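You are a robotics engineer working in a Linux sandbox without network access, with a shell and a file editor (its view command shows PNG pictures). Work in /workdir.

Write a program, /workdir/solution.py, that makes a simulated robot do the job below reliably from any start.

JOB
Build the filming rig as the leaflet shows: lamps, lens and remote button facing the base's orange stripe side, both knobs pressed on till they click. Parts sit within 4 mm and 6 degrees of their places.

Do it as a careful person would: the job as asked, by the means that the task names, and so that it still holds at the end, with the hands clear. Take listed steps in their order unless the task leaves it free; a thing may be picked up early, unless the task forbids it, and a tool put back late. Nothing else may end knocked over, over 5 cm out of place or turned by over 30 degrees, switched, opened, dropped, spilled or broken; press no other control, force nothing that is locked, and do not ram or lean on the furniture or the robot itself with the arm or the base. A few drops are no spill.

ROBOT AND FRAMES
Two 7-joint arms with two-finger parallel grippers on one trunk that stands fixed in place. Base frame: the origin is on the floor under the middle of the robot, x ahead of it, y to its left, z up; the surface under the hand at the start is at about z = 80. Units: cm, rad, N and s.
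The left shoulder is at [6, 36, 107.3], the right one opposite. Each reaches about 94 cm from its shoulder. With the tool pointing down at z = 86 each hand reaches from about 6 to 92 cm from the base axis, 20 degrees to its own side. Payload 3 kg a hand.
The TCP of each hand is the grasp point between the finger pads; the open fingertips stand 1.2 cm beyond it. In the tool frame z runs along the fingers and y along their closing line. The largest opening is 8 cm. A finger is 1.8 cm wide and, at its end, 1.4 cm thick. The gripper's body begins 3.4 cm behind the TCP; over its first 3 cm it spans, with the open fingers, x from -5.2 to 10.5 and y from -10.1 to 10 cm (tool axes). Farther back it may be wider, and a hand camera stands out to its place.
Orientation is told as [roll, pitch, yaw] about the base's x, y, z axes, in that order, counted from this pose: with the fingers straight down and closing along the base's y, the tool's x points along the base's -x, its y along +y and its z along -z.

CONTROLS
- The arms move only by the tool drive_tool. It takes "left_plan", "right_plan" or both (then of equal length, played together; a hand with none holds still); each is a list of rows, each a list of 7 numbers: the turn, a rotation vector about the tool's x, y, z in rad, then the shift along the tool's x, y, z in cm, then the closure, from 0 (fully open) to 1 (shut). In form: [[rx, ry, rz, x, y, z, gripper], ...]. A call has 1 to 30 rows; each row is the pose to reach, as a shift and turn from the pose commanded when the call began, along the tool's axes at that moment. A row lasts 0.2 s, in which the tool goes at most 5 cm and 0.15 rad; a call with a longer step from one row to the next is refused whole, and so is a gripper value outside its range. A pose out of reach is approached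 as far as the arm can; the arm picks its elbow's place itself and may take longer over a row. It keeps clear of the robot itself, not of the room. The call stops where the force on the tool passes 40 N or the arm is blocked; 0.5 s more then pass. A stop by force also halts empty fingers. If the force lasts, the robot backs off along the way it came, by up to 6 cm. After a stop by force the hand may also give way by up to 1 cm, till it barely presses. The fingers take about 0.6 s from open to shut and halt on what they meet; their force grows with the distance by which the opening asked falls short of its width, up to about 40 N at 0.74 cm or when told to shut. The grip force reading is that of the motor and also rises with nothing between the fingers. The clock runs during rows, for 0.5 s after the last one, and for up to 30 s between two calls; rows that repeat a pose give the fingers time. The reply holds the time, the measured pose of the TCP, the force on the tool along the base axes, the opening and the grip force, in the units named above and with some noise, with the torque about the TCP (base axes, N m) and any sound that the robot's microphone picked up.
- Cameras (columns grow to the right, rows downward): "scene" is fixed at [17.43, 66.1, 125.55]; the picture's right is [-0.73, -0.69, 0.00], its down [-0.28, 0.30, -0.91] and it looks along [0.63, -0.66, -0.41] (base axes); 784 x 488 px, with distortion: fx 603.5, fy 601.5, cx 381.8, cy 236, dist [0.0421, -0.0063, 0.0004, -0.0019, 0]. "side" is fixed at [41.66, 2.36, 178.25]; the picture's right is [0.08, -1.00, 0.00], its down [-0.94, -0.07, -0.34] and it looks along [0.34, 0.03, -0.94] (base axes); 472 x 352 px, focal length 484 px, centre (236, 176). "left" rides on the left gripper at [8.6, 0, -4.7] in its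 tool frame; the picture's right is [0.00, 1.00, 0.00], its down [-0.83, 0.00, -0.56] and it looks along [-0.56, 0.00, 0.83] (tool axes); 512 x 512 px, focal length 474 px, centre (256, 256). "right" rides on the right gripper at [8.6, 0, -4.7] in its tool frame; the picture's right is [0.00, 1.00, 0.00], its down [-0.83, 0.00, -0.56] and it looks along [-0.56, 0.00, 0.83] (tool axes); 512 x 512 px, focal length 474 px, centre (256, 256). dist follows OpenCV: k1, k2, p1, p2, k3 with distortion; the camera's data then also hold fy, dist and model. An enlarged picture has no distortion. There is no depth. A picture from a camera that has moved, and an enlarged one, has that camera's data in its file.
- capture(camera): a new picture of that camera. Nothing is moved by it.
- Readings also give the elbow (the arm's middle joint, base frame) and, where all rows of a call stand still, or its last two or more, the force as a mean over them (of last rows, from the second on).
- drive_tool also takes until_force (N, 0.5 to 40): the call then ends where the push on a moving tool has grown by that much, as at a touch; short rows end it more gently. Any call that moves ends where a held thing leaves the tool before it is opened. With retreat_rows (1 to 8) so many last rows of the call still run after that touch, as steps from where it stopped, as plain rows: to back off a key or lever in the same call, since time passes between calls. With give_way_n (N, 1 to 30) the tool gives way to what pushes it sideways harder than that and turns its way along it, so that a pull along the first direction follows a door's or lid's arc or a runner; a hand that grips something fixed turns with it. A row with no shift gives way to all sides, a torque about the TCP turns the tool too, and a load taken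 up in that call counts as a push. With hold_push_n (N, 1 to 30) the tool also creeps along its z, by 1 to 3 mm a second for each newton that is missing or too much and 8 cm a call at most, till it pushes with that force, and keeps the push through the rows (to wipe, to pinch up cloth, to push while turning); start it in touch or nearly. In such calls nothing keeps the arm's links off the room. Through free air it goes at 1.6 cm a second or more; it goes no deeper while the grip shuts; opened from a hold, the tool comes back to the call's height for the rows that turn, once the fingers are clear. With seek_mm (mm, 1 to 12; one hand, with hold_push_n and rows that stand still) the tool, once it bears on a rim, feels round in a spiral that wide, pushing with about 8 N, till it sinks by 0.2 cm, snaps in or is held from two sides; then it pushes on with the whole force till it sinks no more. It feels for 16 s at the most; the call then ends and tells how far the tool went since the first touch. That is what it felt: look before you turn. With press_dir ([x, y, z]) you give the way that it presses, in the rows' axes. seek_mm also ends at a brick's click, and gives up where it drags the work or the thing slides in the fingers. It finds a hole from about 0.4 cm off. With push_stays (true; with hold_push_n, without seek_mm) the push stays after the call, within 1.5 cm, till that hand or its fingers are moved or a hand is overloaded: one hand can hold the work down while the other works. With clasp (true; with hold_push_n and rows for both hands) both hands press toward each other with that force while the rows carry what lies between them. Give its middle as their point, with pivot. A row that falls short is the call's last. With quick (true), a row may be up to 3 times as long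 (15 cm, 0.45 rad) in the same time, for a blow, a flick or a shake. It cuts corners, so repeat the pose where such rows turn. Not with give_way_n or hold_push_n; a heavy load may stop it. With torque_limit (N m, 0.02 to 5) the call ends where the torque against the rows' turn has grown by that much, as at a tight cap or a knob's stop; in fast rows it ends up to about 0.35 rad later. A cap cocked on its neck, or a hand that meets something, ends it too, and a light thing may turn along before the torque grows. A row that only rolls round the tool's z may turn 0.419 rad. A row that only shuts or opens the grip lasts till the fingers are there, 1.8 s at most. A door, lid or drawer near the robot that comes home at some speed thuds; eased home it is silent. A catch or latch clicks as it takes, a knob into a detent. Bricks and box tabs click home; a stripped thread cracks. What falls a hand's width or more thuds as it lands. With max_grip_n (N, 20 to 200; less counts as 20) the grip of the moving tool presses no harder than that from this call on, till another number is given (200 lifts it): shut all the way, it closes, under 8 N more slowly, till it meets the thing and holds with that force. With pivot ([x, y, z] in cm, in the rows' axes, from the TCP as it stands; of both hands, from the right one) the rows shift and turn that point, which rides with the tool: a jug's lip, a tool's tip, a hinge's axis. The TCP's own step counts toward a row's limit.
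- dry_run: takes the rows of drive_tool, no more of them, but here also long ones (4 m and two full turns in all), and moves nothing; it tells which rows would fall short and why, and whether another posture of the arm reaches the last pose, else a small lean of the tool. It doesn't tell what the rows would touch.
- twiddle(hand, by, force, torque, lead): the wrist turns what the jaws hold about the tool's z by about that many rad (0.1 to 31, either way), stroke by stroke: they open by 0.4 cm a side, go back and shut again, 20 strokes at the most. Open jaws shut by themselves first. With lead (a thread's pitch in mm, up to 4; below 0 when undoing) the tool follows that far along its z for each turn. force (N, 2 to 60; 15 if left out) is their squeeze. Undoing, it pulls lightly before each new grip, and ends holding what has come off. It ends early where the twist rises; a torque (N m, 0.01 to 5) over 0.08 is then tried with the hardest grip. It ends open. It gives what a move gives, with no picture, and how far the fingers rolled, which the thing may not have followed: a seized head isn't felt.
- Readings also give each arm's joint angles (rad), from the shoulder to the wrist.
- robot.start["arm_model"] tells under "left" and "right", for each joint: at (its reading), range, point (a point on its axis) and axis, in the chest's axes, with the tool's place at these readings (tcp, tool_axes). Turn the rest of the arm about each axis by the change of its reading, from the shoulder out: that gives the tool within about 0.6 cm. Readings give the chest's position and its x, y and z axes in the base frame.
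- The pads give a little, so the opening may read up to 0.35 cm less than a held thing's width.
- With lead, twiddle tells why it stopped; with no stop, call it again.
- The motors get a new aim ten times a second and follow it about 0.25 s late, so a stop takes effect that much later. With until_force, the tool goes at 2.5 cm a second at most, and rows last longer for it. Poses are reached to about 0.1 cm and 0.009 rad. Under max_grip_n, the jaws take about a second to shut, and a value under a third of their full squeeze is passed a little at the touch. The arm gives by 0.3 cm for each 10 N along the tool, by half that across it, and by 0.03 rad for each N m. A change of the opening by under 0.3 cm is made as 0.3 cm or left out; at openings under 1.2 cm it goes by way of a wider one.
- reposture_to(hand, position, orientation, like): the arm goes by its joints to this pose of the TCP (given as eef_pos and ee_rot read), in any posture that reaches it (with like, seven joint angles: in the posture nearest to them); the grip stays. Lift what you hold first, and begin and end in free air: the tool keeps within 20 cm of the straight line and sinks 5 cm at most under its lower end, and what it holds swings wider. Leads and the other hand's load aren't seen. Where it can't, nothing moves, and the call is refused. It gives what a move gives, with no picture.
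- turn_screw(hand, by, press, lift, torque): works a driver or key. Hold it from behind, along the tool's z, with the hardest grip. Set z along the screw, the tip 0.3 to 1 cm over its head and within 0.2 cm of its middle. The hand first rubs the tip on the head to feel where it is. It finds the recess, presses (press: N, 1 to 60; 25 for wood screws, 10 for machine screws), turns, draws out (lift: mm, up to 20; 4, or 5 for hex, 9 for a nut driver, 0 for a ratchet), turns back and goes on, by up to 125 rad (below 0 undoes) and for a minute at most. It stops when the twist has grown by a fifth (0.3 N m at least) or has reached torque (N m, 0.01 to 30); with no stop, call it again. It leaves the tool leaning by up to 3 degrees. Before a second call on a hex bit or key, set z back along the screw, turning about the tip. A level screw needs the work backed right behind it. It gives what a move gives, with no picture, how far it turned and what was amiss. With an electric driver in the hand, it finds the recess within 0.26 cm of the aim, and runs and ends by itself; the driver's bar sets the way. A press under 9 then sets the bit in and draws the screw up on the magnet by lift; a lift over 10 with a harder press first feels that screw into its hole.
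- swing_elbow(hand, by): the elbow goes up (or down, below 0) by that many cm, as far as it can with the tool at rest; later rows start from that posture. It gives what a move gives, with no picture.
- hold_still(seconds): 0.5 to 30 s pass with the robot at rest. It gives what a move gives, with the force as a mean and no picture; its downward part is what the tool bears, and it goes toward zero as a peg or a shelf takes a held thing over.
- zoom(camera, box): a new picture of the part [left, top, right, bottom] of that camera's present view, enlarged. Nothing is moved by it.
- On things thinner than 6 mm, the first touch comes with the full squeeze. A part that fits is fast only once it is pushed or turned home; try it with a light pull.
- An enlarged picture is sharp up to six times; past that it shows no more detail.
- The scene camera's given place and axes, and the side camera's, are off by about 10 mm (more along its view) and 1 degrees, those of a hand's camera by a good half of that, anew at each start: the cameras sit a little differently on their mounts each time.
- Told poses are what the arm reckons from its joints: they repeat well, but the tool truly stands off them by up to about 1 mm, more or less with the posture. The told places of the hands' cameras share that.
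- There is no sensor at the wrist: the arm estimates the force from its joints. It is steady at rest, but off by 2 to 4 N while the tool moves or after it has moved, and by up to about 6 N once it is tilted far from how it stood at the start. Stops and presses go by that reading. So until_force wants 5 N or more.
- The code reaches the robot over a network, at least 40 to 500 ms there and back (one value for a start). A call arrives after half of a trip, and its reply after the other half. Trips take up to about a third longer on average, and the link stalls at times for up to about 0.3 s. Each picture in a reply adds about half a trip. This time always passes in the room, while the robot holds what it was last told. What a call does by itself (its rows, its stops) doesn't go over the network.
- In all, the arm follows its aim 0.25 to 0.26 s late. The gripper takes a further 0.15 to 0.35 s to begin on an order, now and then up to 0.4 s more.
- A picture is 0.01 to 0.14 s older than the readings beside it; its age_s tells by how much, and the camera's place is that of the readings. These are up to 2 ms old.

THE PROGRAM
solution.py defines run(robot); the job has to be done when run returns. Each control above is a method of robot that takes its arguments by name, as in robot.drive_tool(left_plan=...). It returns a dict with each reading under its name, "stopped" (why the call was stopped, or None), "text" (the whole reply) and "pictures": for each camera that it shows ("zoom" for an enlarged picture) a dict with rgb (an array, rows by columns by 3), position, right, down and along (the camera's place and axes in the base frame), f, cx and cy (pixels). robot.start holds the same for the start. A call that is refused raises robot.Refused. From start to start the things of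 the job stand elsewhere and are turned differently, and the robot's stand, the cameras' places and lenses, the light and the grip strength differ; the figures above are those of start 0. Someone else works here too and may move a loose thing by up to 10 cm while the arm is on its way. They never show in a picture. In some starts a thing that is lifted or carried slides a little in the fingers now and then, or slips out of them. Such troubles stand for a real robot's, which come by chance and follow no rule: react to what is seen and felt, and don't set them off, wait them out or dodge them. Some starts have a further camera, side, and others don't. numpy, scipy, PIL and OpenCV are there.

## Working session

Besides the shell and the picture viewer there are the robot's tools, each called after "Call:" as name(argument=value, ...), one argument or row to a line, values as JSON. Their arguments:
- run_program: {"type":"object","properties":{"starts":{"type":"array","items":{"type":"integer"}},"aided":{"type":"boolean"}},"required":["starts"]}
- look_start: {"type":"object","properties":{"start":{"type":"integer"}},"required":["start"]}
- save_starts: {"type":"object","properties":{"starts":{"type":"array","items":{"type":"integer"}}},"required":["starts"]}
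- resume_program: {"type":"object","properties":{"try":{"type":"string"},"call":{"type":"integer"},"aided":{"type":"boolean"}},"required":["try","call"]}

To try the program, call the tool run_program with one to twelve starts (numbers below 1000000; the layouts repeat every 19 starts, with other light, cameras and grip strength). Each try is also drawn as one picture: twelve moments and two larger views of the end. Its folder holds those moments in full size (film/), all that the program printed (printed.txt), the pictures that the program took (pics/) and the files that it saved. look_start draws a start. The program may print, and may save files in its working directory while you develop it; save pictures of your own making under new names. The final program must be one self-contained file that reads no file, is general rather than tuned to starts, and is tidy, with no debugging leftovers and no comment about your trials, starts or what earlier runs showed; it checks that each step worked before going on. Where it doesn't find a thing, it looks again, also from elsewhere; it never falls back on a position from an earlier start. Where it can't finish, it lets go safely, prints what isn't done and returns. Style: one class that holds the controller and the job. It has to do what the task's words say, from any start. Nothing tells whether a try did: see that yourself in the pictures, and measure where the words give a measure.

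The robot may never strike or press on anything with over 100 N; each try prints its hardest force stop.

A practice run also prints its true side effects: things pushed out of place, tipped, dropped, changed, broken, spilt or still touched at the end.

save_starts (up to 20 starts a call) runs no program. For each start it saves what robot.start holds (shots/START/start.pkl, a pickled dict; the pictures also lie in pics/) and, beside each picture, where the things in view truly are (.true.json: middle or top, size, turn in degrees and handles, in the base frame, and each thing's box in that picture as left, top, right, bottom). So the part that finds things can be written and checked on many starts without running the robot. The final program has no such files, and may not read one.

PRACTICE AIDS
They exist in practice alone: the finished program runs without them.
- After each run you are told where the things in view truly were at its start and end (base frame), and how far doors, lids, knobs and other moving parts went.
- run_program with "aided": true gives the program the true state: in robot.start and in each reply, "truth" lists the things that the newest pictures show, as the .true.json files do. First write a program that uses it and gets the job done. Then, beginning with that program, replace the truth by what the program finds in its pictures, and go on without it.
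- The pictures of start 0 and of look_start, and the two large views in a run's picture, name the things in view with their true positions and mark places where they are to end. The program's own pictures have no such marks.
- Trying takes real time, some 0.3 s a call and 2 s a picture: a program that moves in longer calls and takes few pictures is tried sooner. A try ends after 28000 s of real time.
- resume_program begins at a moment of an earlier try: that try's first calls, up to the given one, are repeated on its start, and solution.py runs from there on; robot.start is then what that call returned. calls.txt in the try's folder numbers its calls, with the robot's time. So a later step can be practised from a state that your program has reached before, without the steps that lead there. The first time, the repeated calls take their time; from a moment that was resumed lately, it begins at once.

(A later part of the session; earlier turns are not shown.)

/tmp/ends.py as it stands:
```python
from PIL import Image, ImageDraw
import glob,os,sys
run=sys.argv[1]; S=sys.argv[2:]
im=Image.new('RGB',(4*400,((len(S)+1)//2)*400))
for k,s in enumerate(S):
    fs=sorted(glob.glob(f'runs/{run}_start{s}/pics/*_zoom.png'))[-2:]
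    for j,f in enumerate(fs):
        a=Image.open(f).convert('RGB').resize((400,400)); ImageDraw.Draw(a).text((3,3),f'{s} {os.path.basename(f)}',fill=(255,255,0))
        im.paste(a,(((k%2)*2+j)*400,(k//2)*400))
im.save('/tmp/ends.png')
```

View /tmp/ends.png

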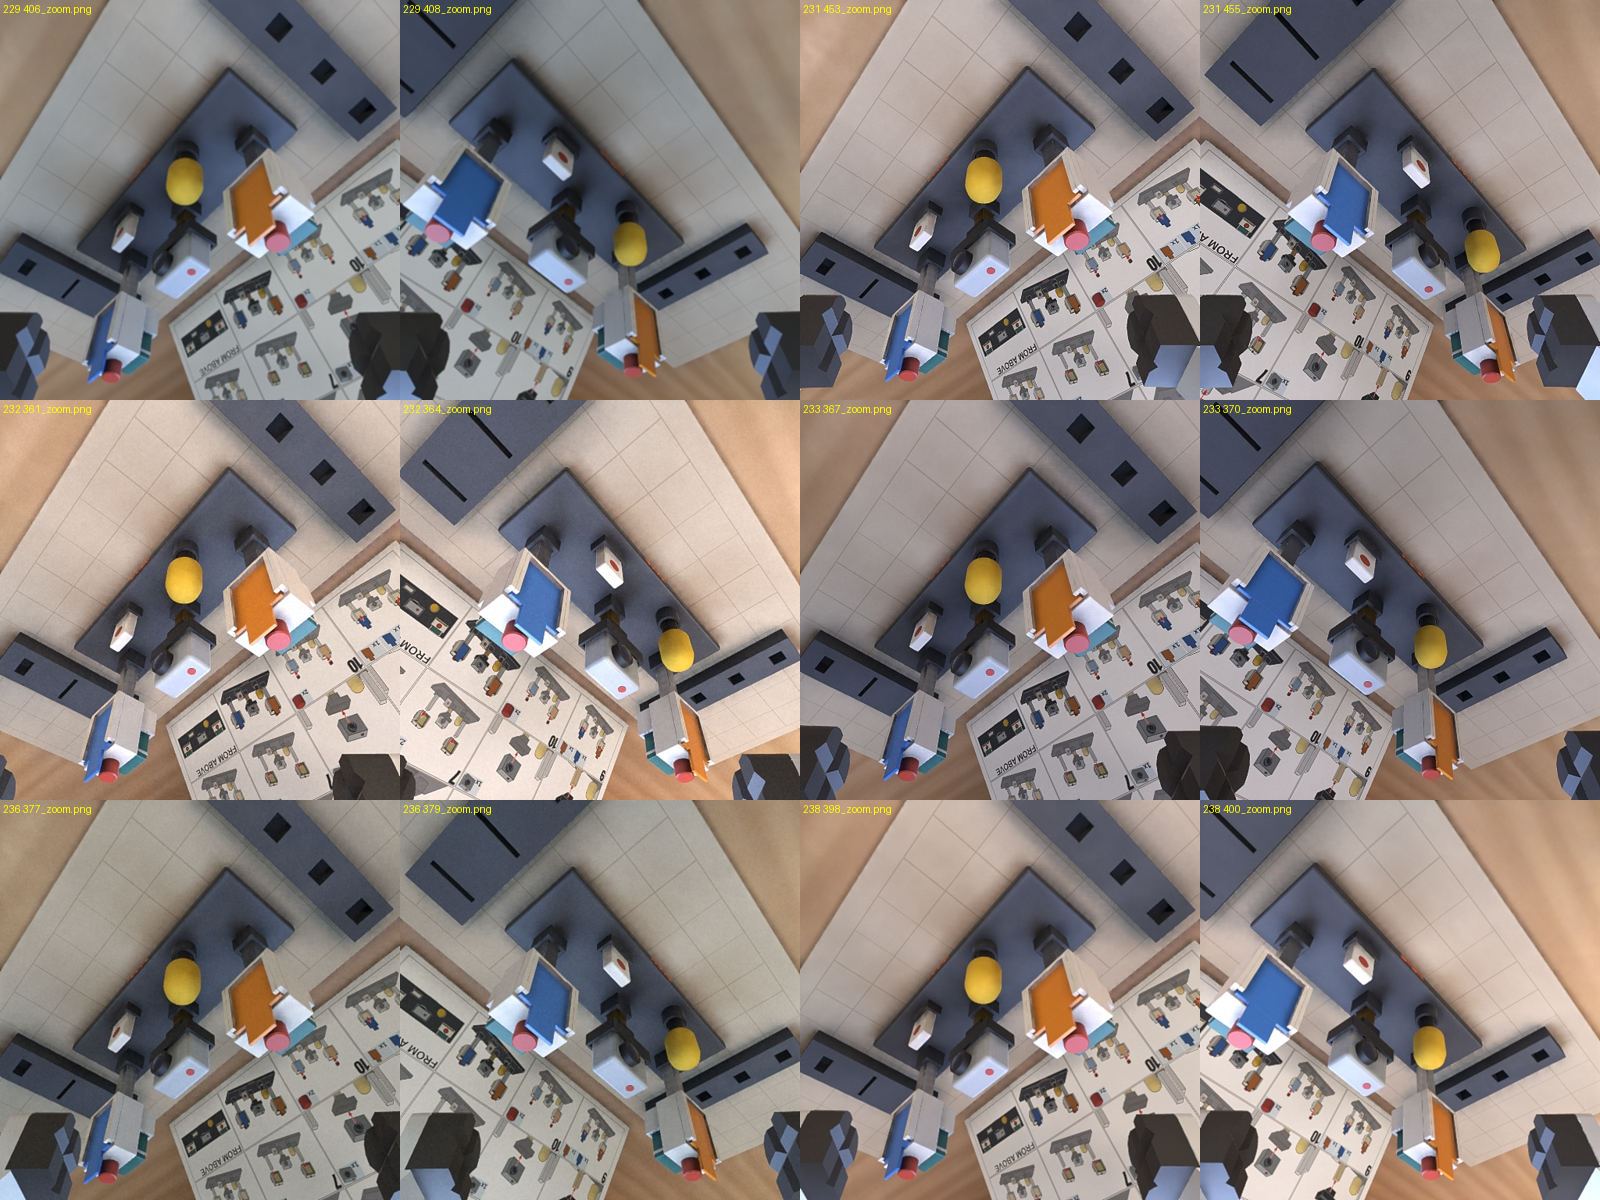

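View /workdir/runs/033_start232/film.png

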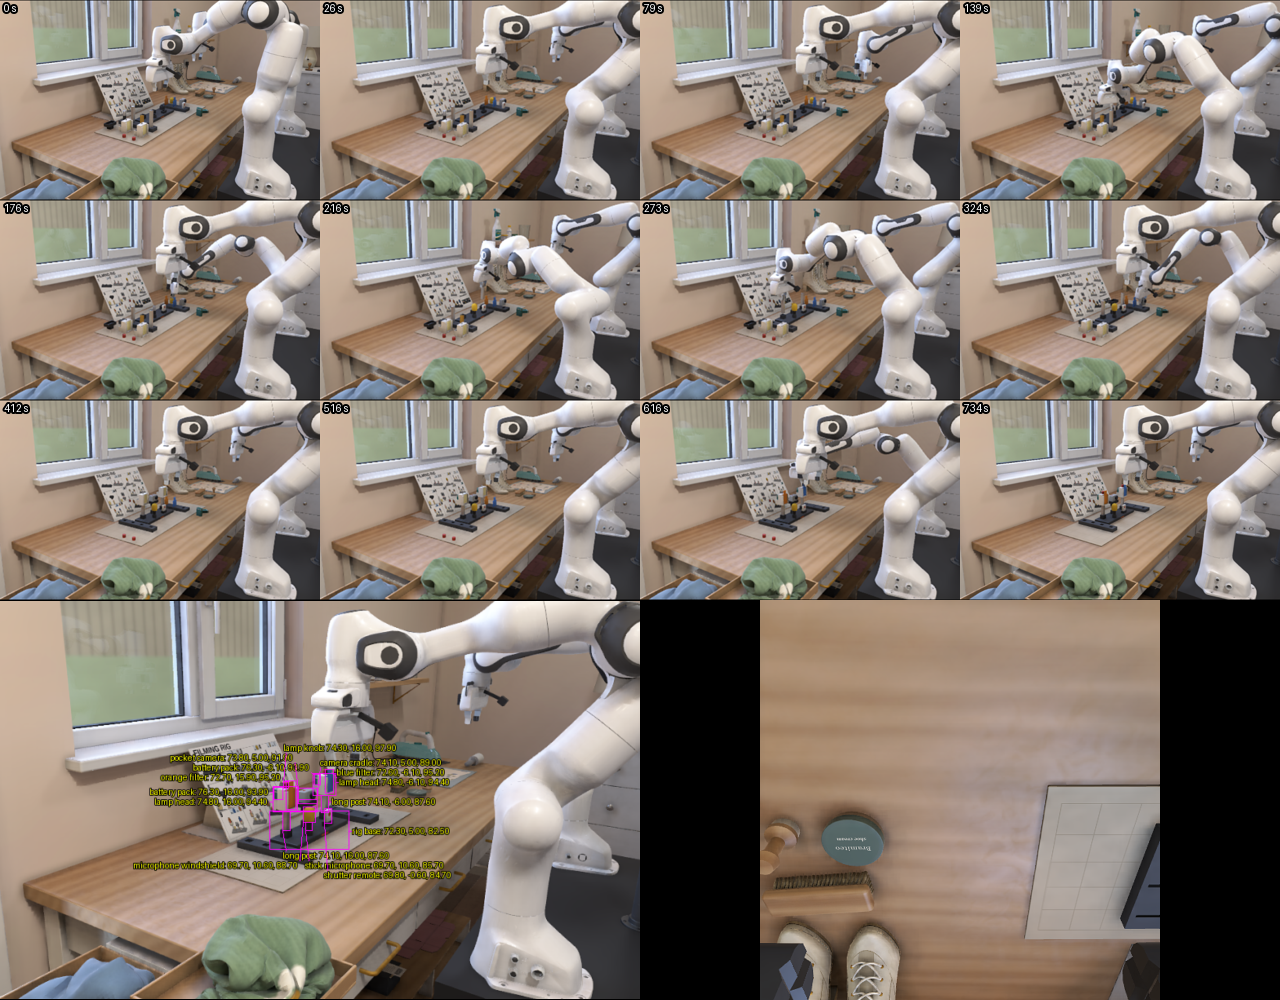

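Call:
run_program(
  starts=[239,235,242,241],
)

```text
start 239: the program ran to its end; ended at 673 s after 327 calls; force stops 0; side effects: none; picture: runs/034_start239/film.png
truly, at the start (base frame, cm): rig base middle [72.3, 5.0, 82.5], turned -90.0 degrees; long post middle [62.3, 25.5, 86.4], turned -90.0 degrees; long post middle [74.3, 25.5, 86.4], turned -90.0 degrees; short post middle [68.3, 25.5, 84.4], turned -90.0 degrees; lamp head middle [63.0, 34.0, 84.0], turned -90.0 degrees; battery pack middle [48.9, -20.4, 82.6], turned 178.0 degrees; orange filter middle [77.0, -16.5, 84.8], turned -90.0 degrees; lamp head middle [73.0, 34.0, 84.0], turned -90.0 degrees; battery pack middle [52.2, -28.8, 80.8], turned 140.0 degrees; blue filter middle [70.5, -16.5, 84.8], turned -90.0 degrees; camera cradle middle [81.8, 36.0, 82.2], turned -90.0 degrees; pocket camera middle [69.9, -28.0, 82.8], turned -90.0 degrees; stick microphone middle [80.3, 25.5, 84.5], turned -90.0 degrees; microphone windshield middle [78.8, -28.0, 82.6], turned -90.0 degrees; shutter remote middle [63.8, -16.5, 83.5], turned -90.0 degrees; lamp knob middle [62.3, 41.0, 81.2], turned -90.0 degrees
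truly, at the end (base frame, cm): rig base middle [72.3, 5.0, 82.5], turned -90.0 degrees; long post middle [74.1, -6.0, 87.6], turned -90.0 degrees; long post middle [74.1, 16.0, 87.6], turned -90.0 degrees; short post middle [74.1, 5.0, 85.6], turned 179.0 degrees; lamp head middle [74.8, -6.0, 94.4], turned -90.0 degrees; battery pack middle [76.3, -6.1, 93.9], turned 90.0 degrees; orange filter middle [72.7, 15.9, 95.2], turned -90.0 degrees; lamp head middle [74.8, 16.0, 94.4], turned -90.0 degrees; battery pack middle [76.3, 16.0, 93.9], turned -90.0 degrees; blue filter middle [72.7, -6.0, 95.2], turned -90.0 degrees; camera cradle middle [74.1, 5.0, 89.0], turned -91.0 degrees; pocket camera middle [73.8, 5.1, 91.9], turned -91.0 degrees; stick microphone middle [69.7, 10.6, 85.7], turned -97.0 degrees; microphone windshield middle [69.7, 10.7, 88.7], turned -121.0 degrees; shutter remote middle [69.7, -0.6, 84.7], turned -90.0 degrees; lamp knob middle [74.2, 16.0, 97.9], turned -90.0 degrees
The rig is built.

start 235: the program ran to its end; ended at 699 s after 314 calls; force stops 0; side effects: none; picture: runs/034_start235/film.png
truly, at the start (base frame, cm): rig base middle [67.3, -10.0, 82.5], turned -90.0 degrees; long post middle [57.3, 10.5, 86.4], turned -90.0 degrees; long post middle [69.3, 10.5, 86.4], turned -90.0 degrees; short post middle [63.3, 10.5, 84.4], turned -90.0 degrees; lamp head middle [44.8, 3.7, 83.5], turned 134.0 degrees; battery pack middle [36.6, -32.7, 82.6], turned -55.0 degrees; orange filter middle [72.0, -31.5, 84.8], turned -90.0 degrees; lamp head middle [68.0, 19.0, 84.0], turned -90.0 degrees; battery pack middle [56.8, -46.0, 83.1], turned -90.0 degrees; blue filter middle [65.5, -31.5, 84.8],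 turned -90.0 degrees; camera cradle middle [76.8, 21.0, 82.2], turned -90.0 degrees; pocket camera middle [64.9, -43.0, 82.8], turned -90.0 degrees; stick microphone middle [75.3, 10.5, 84.5], turned -90.0 degrees; microphone windshield middle [73.8, -43.0, 82.6], turned -90.0 degrees; shutter remote middle [58.8, -31.5, 83.5], turned -90.0 degrees; lamp knob middle [57.3, 26.0, 81.2], turned -90.0 degrees
truly, at the end (base frame, cm): rig base middle [67.3, -10.0, 82.5], turned -90.0 degrees; long post middle [69.1, -21.0, 87.6], turned -180.0 degrees; long post middle [69.1, 1.0, 87.6], turned -90.0 degrees; short post middle [69.1, -10.0, 85.6], turned 180.0 degrees; lamp head middle [69.8, -21.0, 94.4], turned -90.0 degrees; battery pack middle [71.3, 0.9, 93.9], turned -90.0 degrees; orange filter middle [67.7, 0.9, 95.2], turned -90.0 degrees; lamp head middle [69.8, 1.0, 94.4], turned -90.0 degrees; battery pack middle [71.3, -20.9, 93.9], turned -90.0 degrees; blue filter middle [67.6, -21.0, 95.2], turned -90.0 degrees; camera cradle middle [69.1, -10.0, 89.0], turned 89.0 degrees; pocket camera middle [68.7, -10.0, 91.9], turned -91.0 degrees; stick microphone middle [64.7, -4.4, 85.7], turned -104.0 degrees; microphone windshield middle [64.7, -4.3, 88.7], turned -69.0 degrees; shutter remote middle [64.7, -15.6, 84.7], turned -90.0 degrees; lamp knob middle [69.3, -21.0, 97.9], turned -147.0 degrees
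The rig is built.

start 242: the program ran to its end; ended at 704 s after 322 calls; force stops 0; side effects: none; picture: runs/034_start242/film.png
truly, at the start (base frame, cm): rig base middle [72.3, 0.0, 82.5], turned -90.0 degrees; long post middle [62.3, 20.5, 86.4], turned -90.0 degrees; long post middle [74.3, 20.5, 86.4], turned -90.0 degrees; short post middle [68.3, 20.5, 84.4], turned -90.0 degrees; lamp head middle [63.0, 29.0, 84.0], turned -90.0 degrees; battery pack middle [61.8, -30.0, 83.1], turned -90.0 degrees; orange filter middle [77.0, -21.5, 84.8], turned -90.0 degrees; lamp head middle [73.0, 29.0, 84.0], turned -90.0 degrees; battery pack middle [50.6, -28.4, 82.6], turned -73.0 degrees; blue filter middle [70.5, -21.5, 84.8], turned -90.0 degrees; camera cradle middle [81.8, 31.0, 82.2], turned -90.0 degrees; pocket camera middle [69.9, -33.0, 82.8], turned -90.0 degrees; stick microphone middle [80.3, 20.5, 84.5], turned -90.0 degrees; microphone windshield middle [78.8, -33.0, 82.6], turned -90.0 degrees; shutter remote middle [63.8, -21.5, 83.5], turned -90.0 degrees; lamp knob middle [62.3, 36.0, 81.2], turned -90.0 degrees
truly, at the end (base frame, cm): rig base middle [72.3, 0.0, 82.5], turned -90.0 degrees; long post middle [74.1, -11.0, 87.6], turned 180.0 degrees; long post middle [74.1, 11.0, 87.6], turned -90.0 degrees; short post middle [74.1, 0.0, 85.6], turned 179.0 degrees; lamp head middle [74.8, -11.0, 94.4], turned -90.0 degrees; battery pack middle [76.3, 11.1, 93.9], turned -89.0 degrees; orange filter middle [72.6, 11.0, 95.2], turned -89.0 degrees; lamp head middle [74.8, 11.0, 94.4], turned -89.0 degrees; battery pack middle [76.3, -11.0, 93.9], turned -90.0 degrees; blue filter middle [72.6, -11.0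, 95.2], turned -90.0 degrees; camera cradle middle [74.1, 0.0, 89.0], turned -91.0 degrees; pocket camera middle [73.7, -0.1, 91.9], turned -91.0 degrees; stick microphone middle [69.7, 5.6, 85.7], turned -91.0 degrees; microphone windshield middle [69.7, 5.6, 88.7], turned -61.0 degrees; shutter remote middle [69.7, -5.6, 84.7], turned -90.0 degrees; lamp knob middle [74.3, 11.0, 97.9], turned -74.0 degrees
The rig is built.

start 241: the program ran to its end; ended at 804 s after 384 calls; force stops 0; side effects: none; picture: runs/034_start241/film.png
truly, at the start (base frame, cm): rig base middle [77.3, 5.0, 82.5], turned -90.0 degrees; long post middle [67.3, 25.5, 86.4], turned -90.0 degrees; long post middle [79.3, 25.5, 86.4], turned -90.0 degrees; short post middle [73.3, 25.5, 84.4], turned -90.0 degrees; lamp head middle [68.0, 34.0, 84.0], turned -90.0 degrees; battery pack middle [66.8, -25.0, 83.1], turned -90.0 degrees; orange filter middle [82.0, -16.5, 84.8], turned -90.0 degrees; lamp head middle [78.0, 34.0, 84.0], turned -90.0 degrees; battery pack middle [66.8, -31.0, 83.1], turned -90.0 degrees; blue filter middle [75.5, -16.5, 84.8], turned -90.0 degrees; camera cradle middle [86.8, 36.0, 82.2], turned -90.0 degrees; pocket camera middle [74.9, -28.0, 82.8], turned -90.0 degrees; stick microphone middle [85.3, 25.5, 84.5], turned -90.0 degrees; microphone windshield middle [83.8, -28.0, 82.6], turned -90.0 degrees; shutter remote middle [68.8, -16.5, 83.5], turned -90.0 degrees; lamp knob middle [67.3, 41.0, 81.2], turned -90.0 degrees
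truly, at the end (base frame, cm): rig base middle [77.3, 5.0, 82.5], turned -90.0 degrees; long post middle [79.1, -6.0, 87.6], turned -90.0 degrees; long post middle [79.1, 16.0, 87.6], turned -90.0 degrees; short post middle [79.1, 5.0, 85.6], turned 180.0 degrees; lamp head middle [79.8, -6.0, 94.4], turned -90.0 degrees; battery pack middle [81.3, -6.0, 93.9], turned -90.0 degrees; orange filter middle [77.6, 16.0, 95.2], turned -90.0 degrees; lamp head middle [79.8, 16.0, 94.4], turned -90.0 degrees; battery pack middle [81.4, 15.9, 93.9], turned -90.0 degrees; blue filter middle [77.6, -6.0, 95.2], turned -90.0 degrees; camera cradle middle [79.1, 5.0, 89.0], turned -90.0 degrees; pocket camera middle [78.7, 5.0, 91.9], turned -91.0 degrees; stick microphone middle [74.7, 10.6, 85.7], turned -145.0 degrees; microphone windshield middle [74.7, 10.7, 88.7], turned -114.0 degrees; shutter remote middle [74.7, -0.6, 84.7], turned -90.0 degrees; lamp knob middle [79.3, 16.0, 97.9], turned -91.0 degrees
The rig is built.
```

```bash
cd /workdir; python3 /tmp/ends.py 034 239 235 242 241; md5sum solution.py runs/033_start229/solution.py runs/034_start241/solution.py; grep -n "open(\|pickle\|truth\|HARNESS\|/workdir" solution.py; awk 'length>120' solution.py | wc -l; grep -n "^class \|^def run" solution.py
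```

```text
d614eeadf69456204d95549b3b06e353  solution.py
d614eeadf69456204d95549b3b06e353  runs/033_start229/solution.py
d614eeadf69456204d95549b3b06e353  runs/034_start241/solution.py
0
875:class RigBuilder:
1698:def run(robot):
```

View /tmp/ends.png

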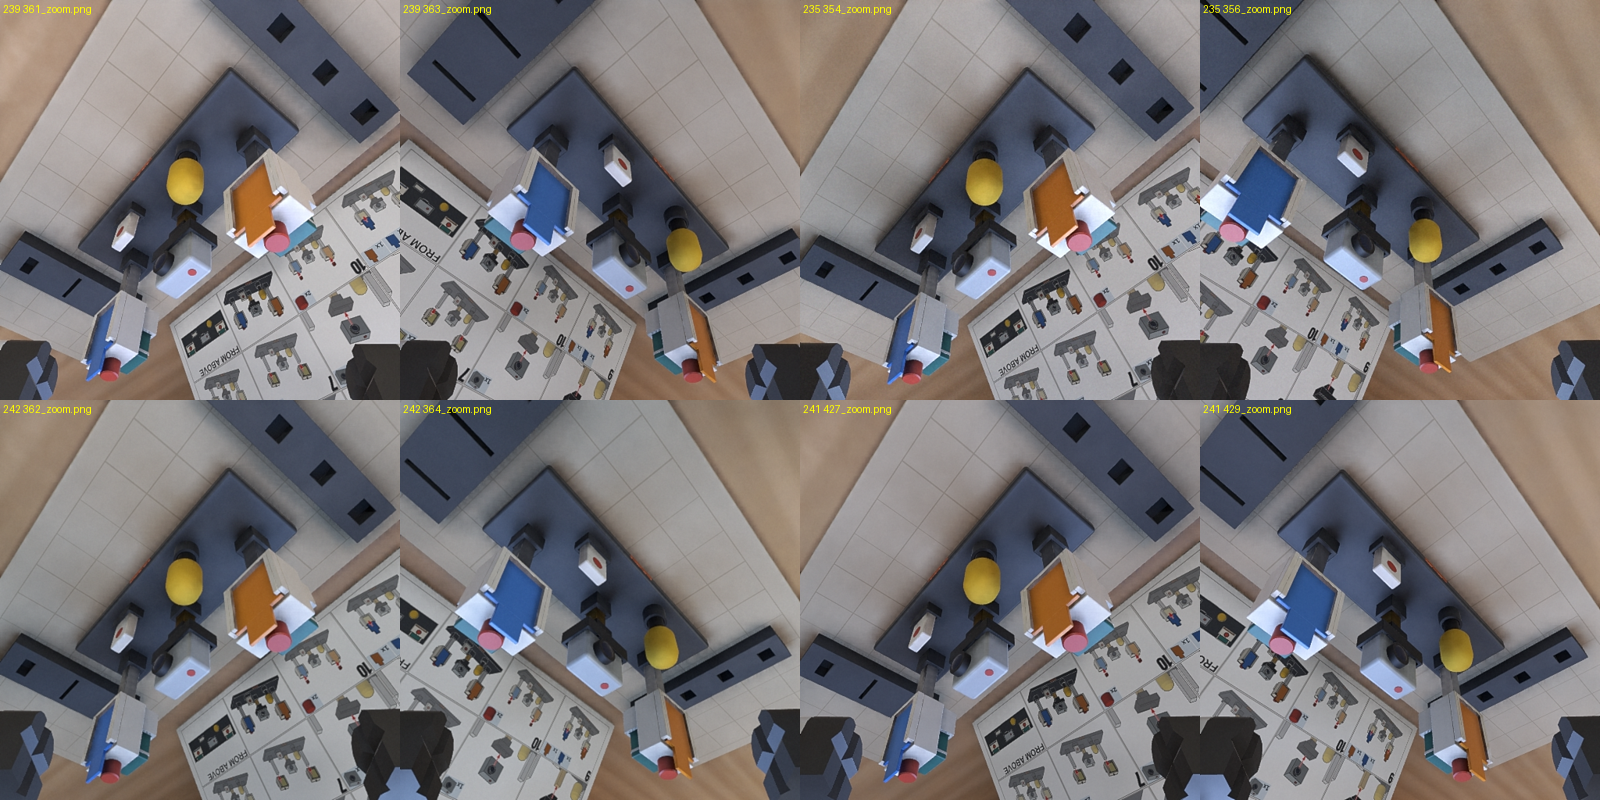

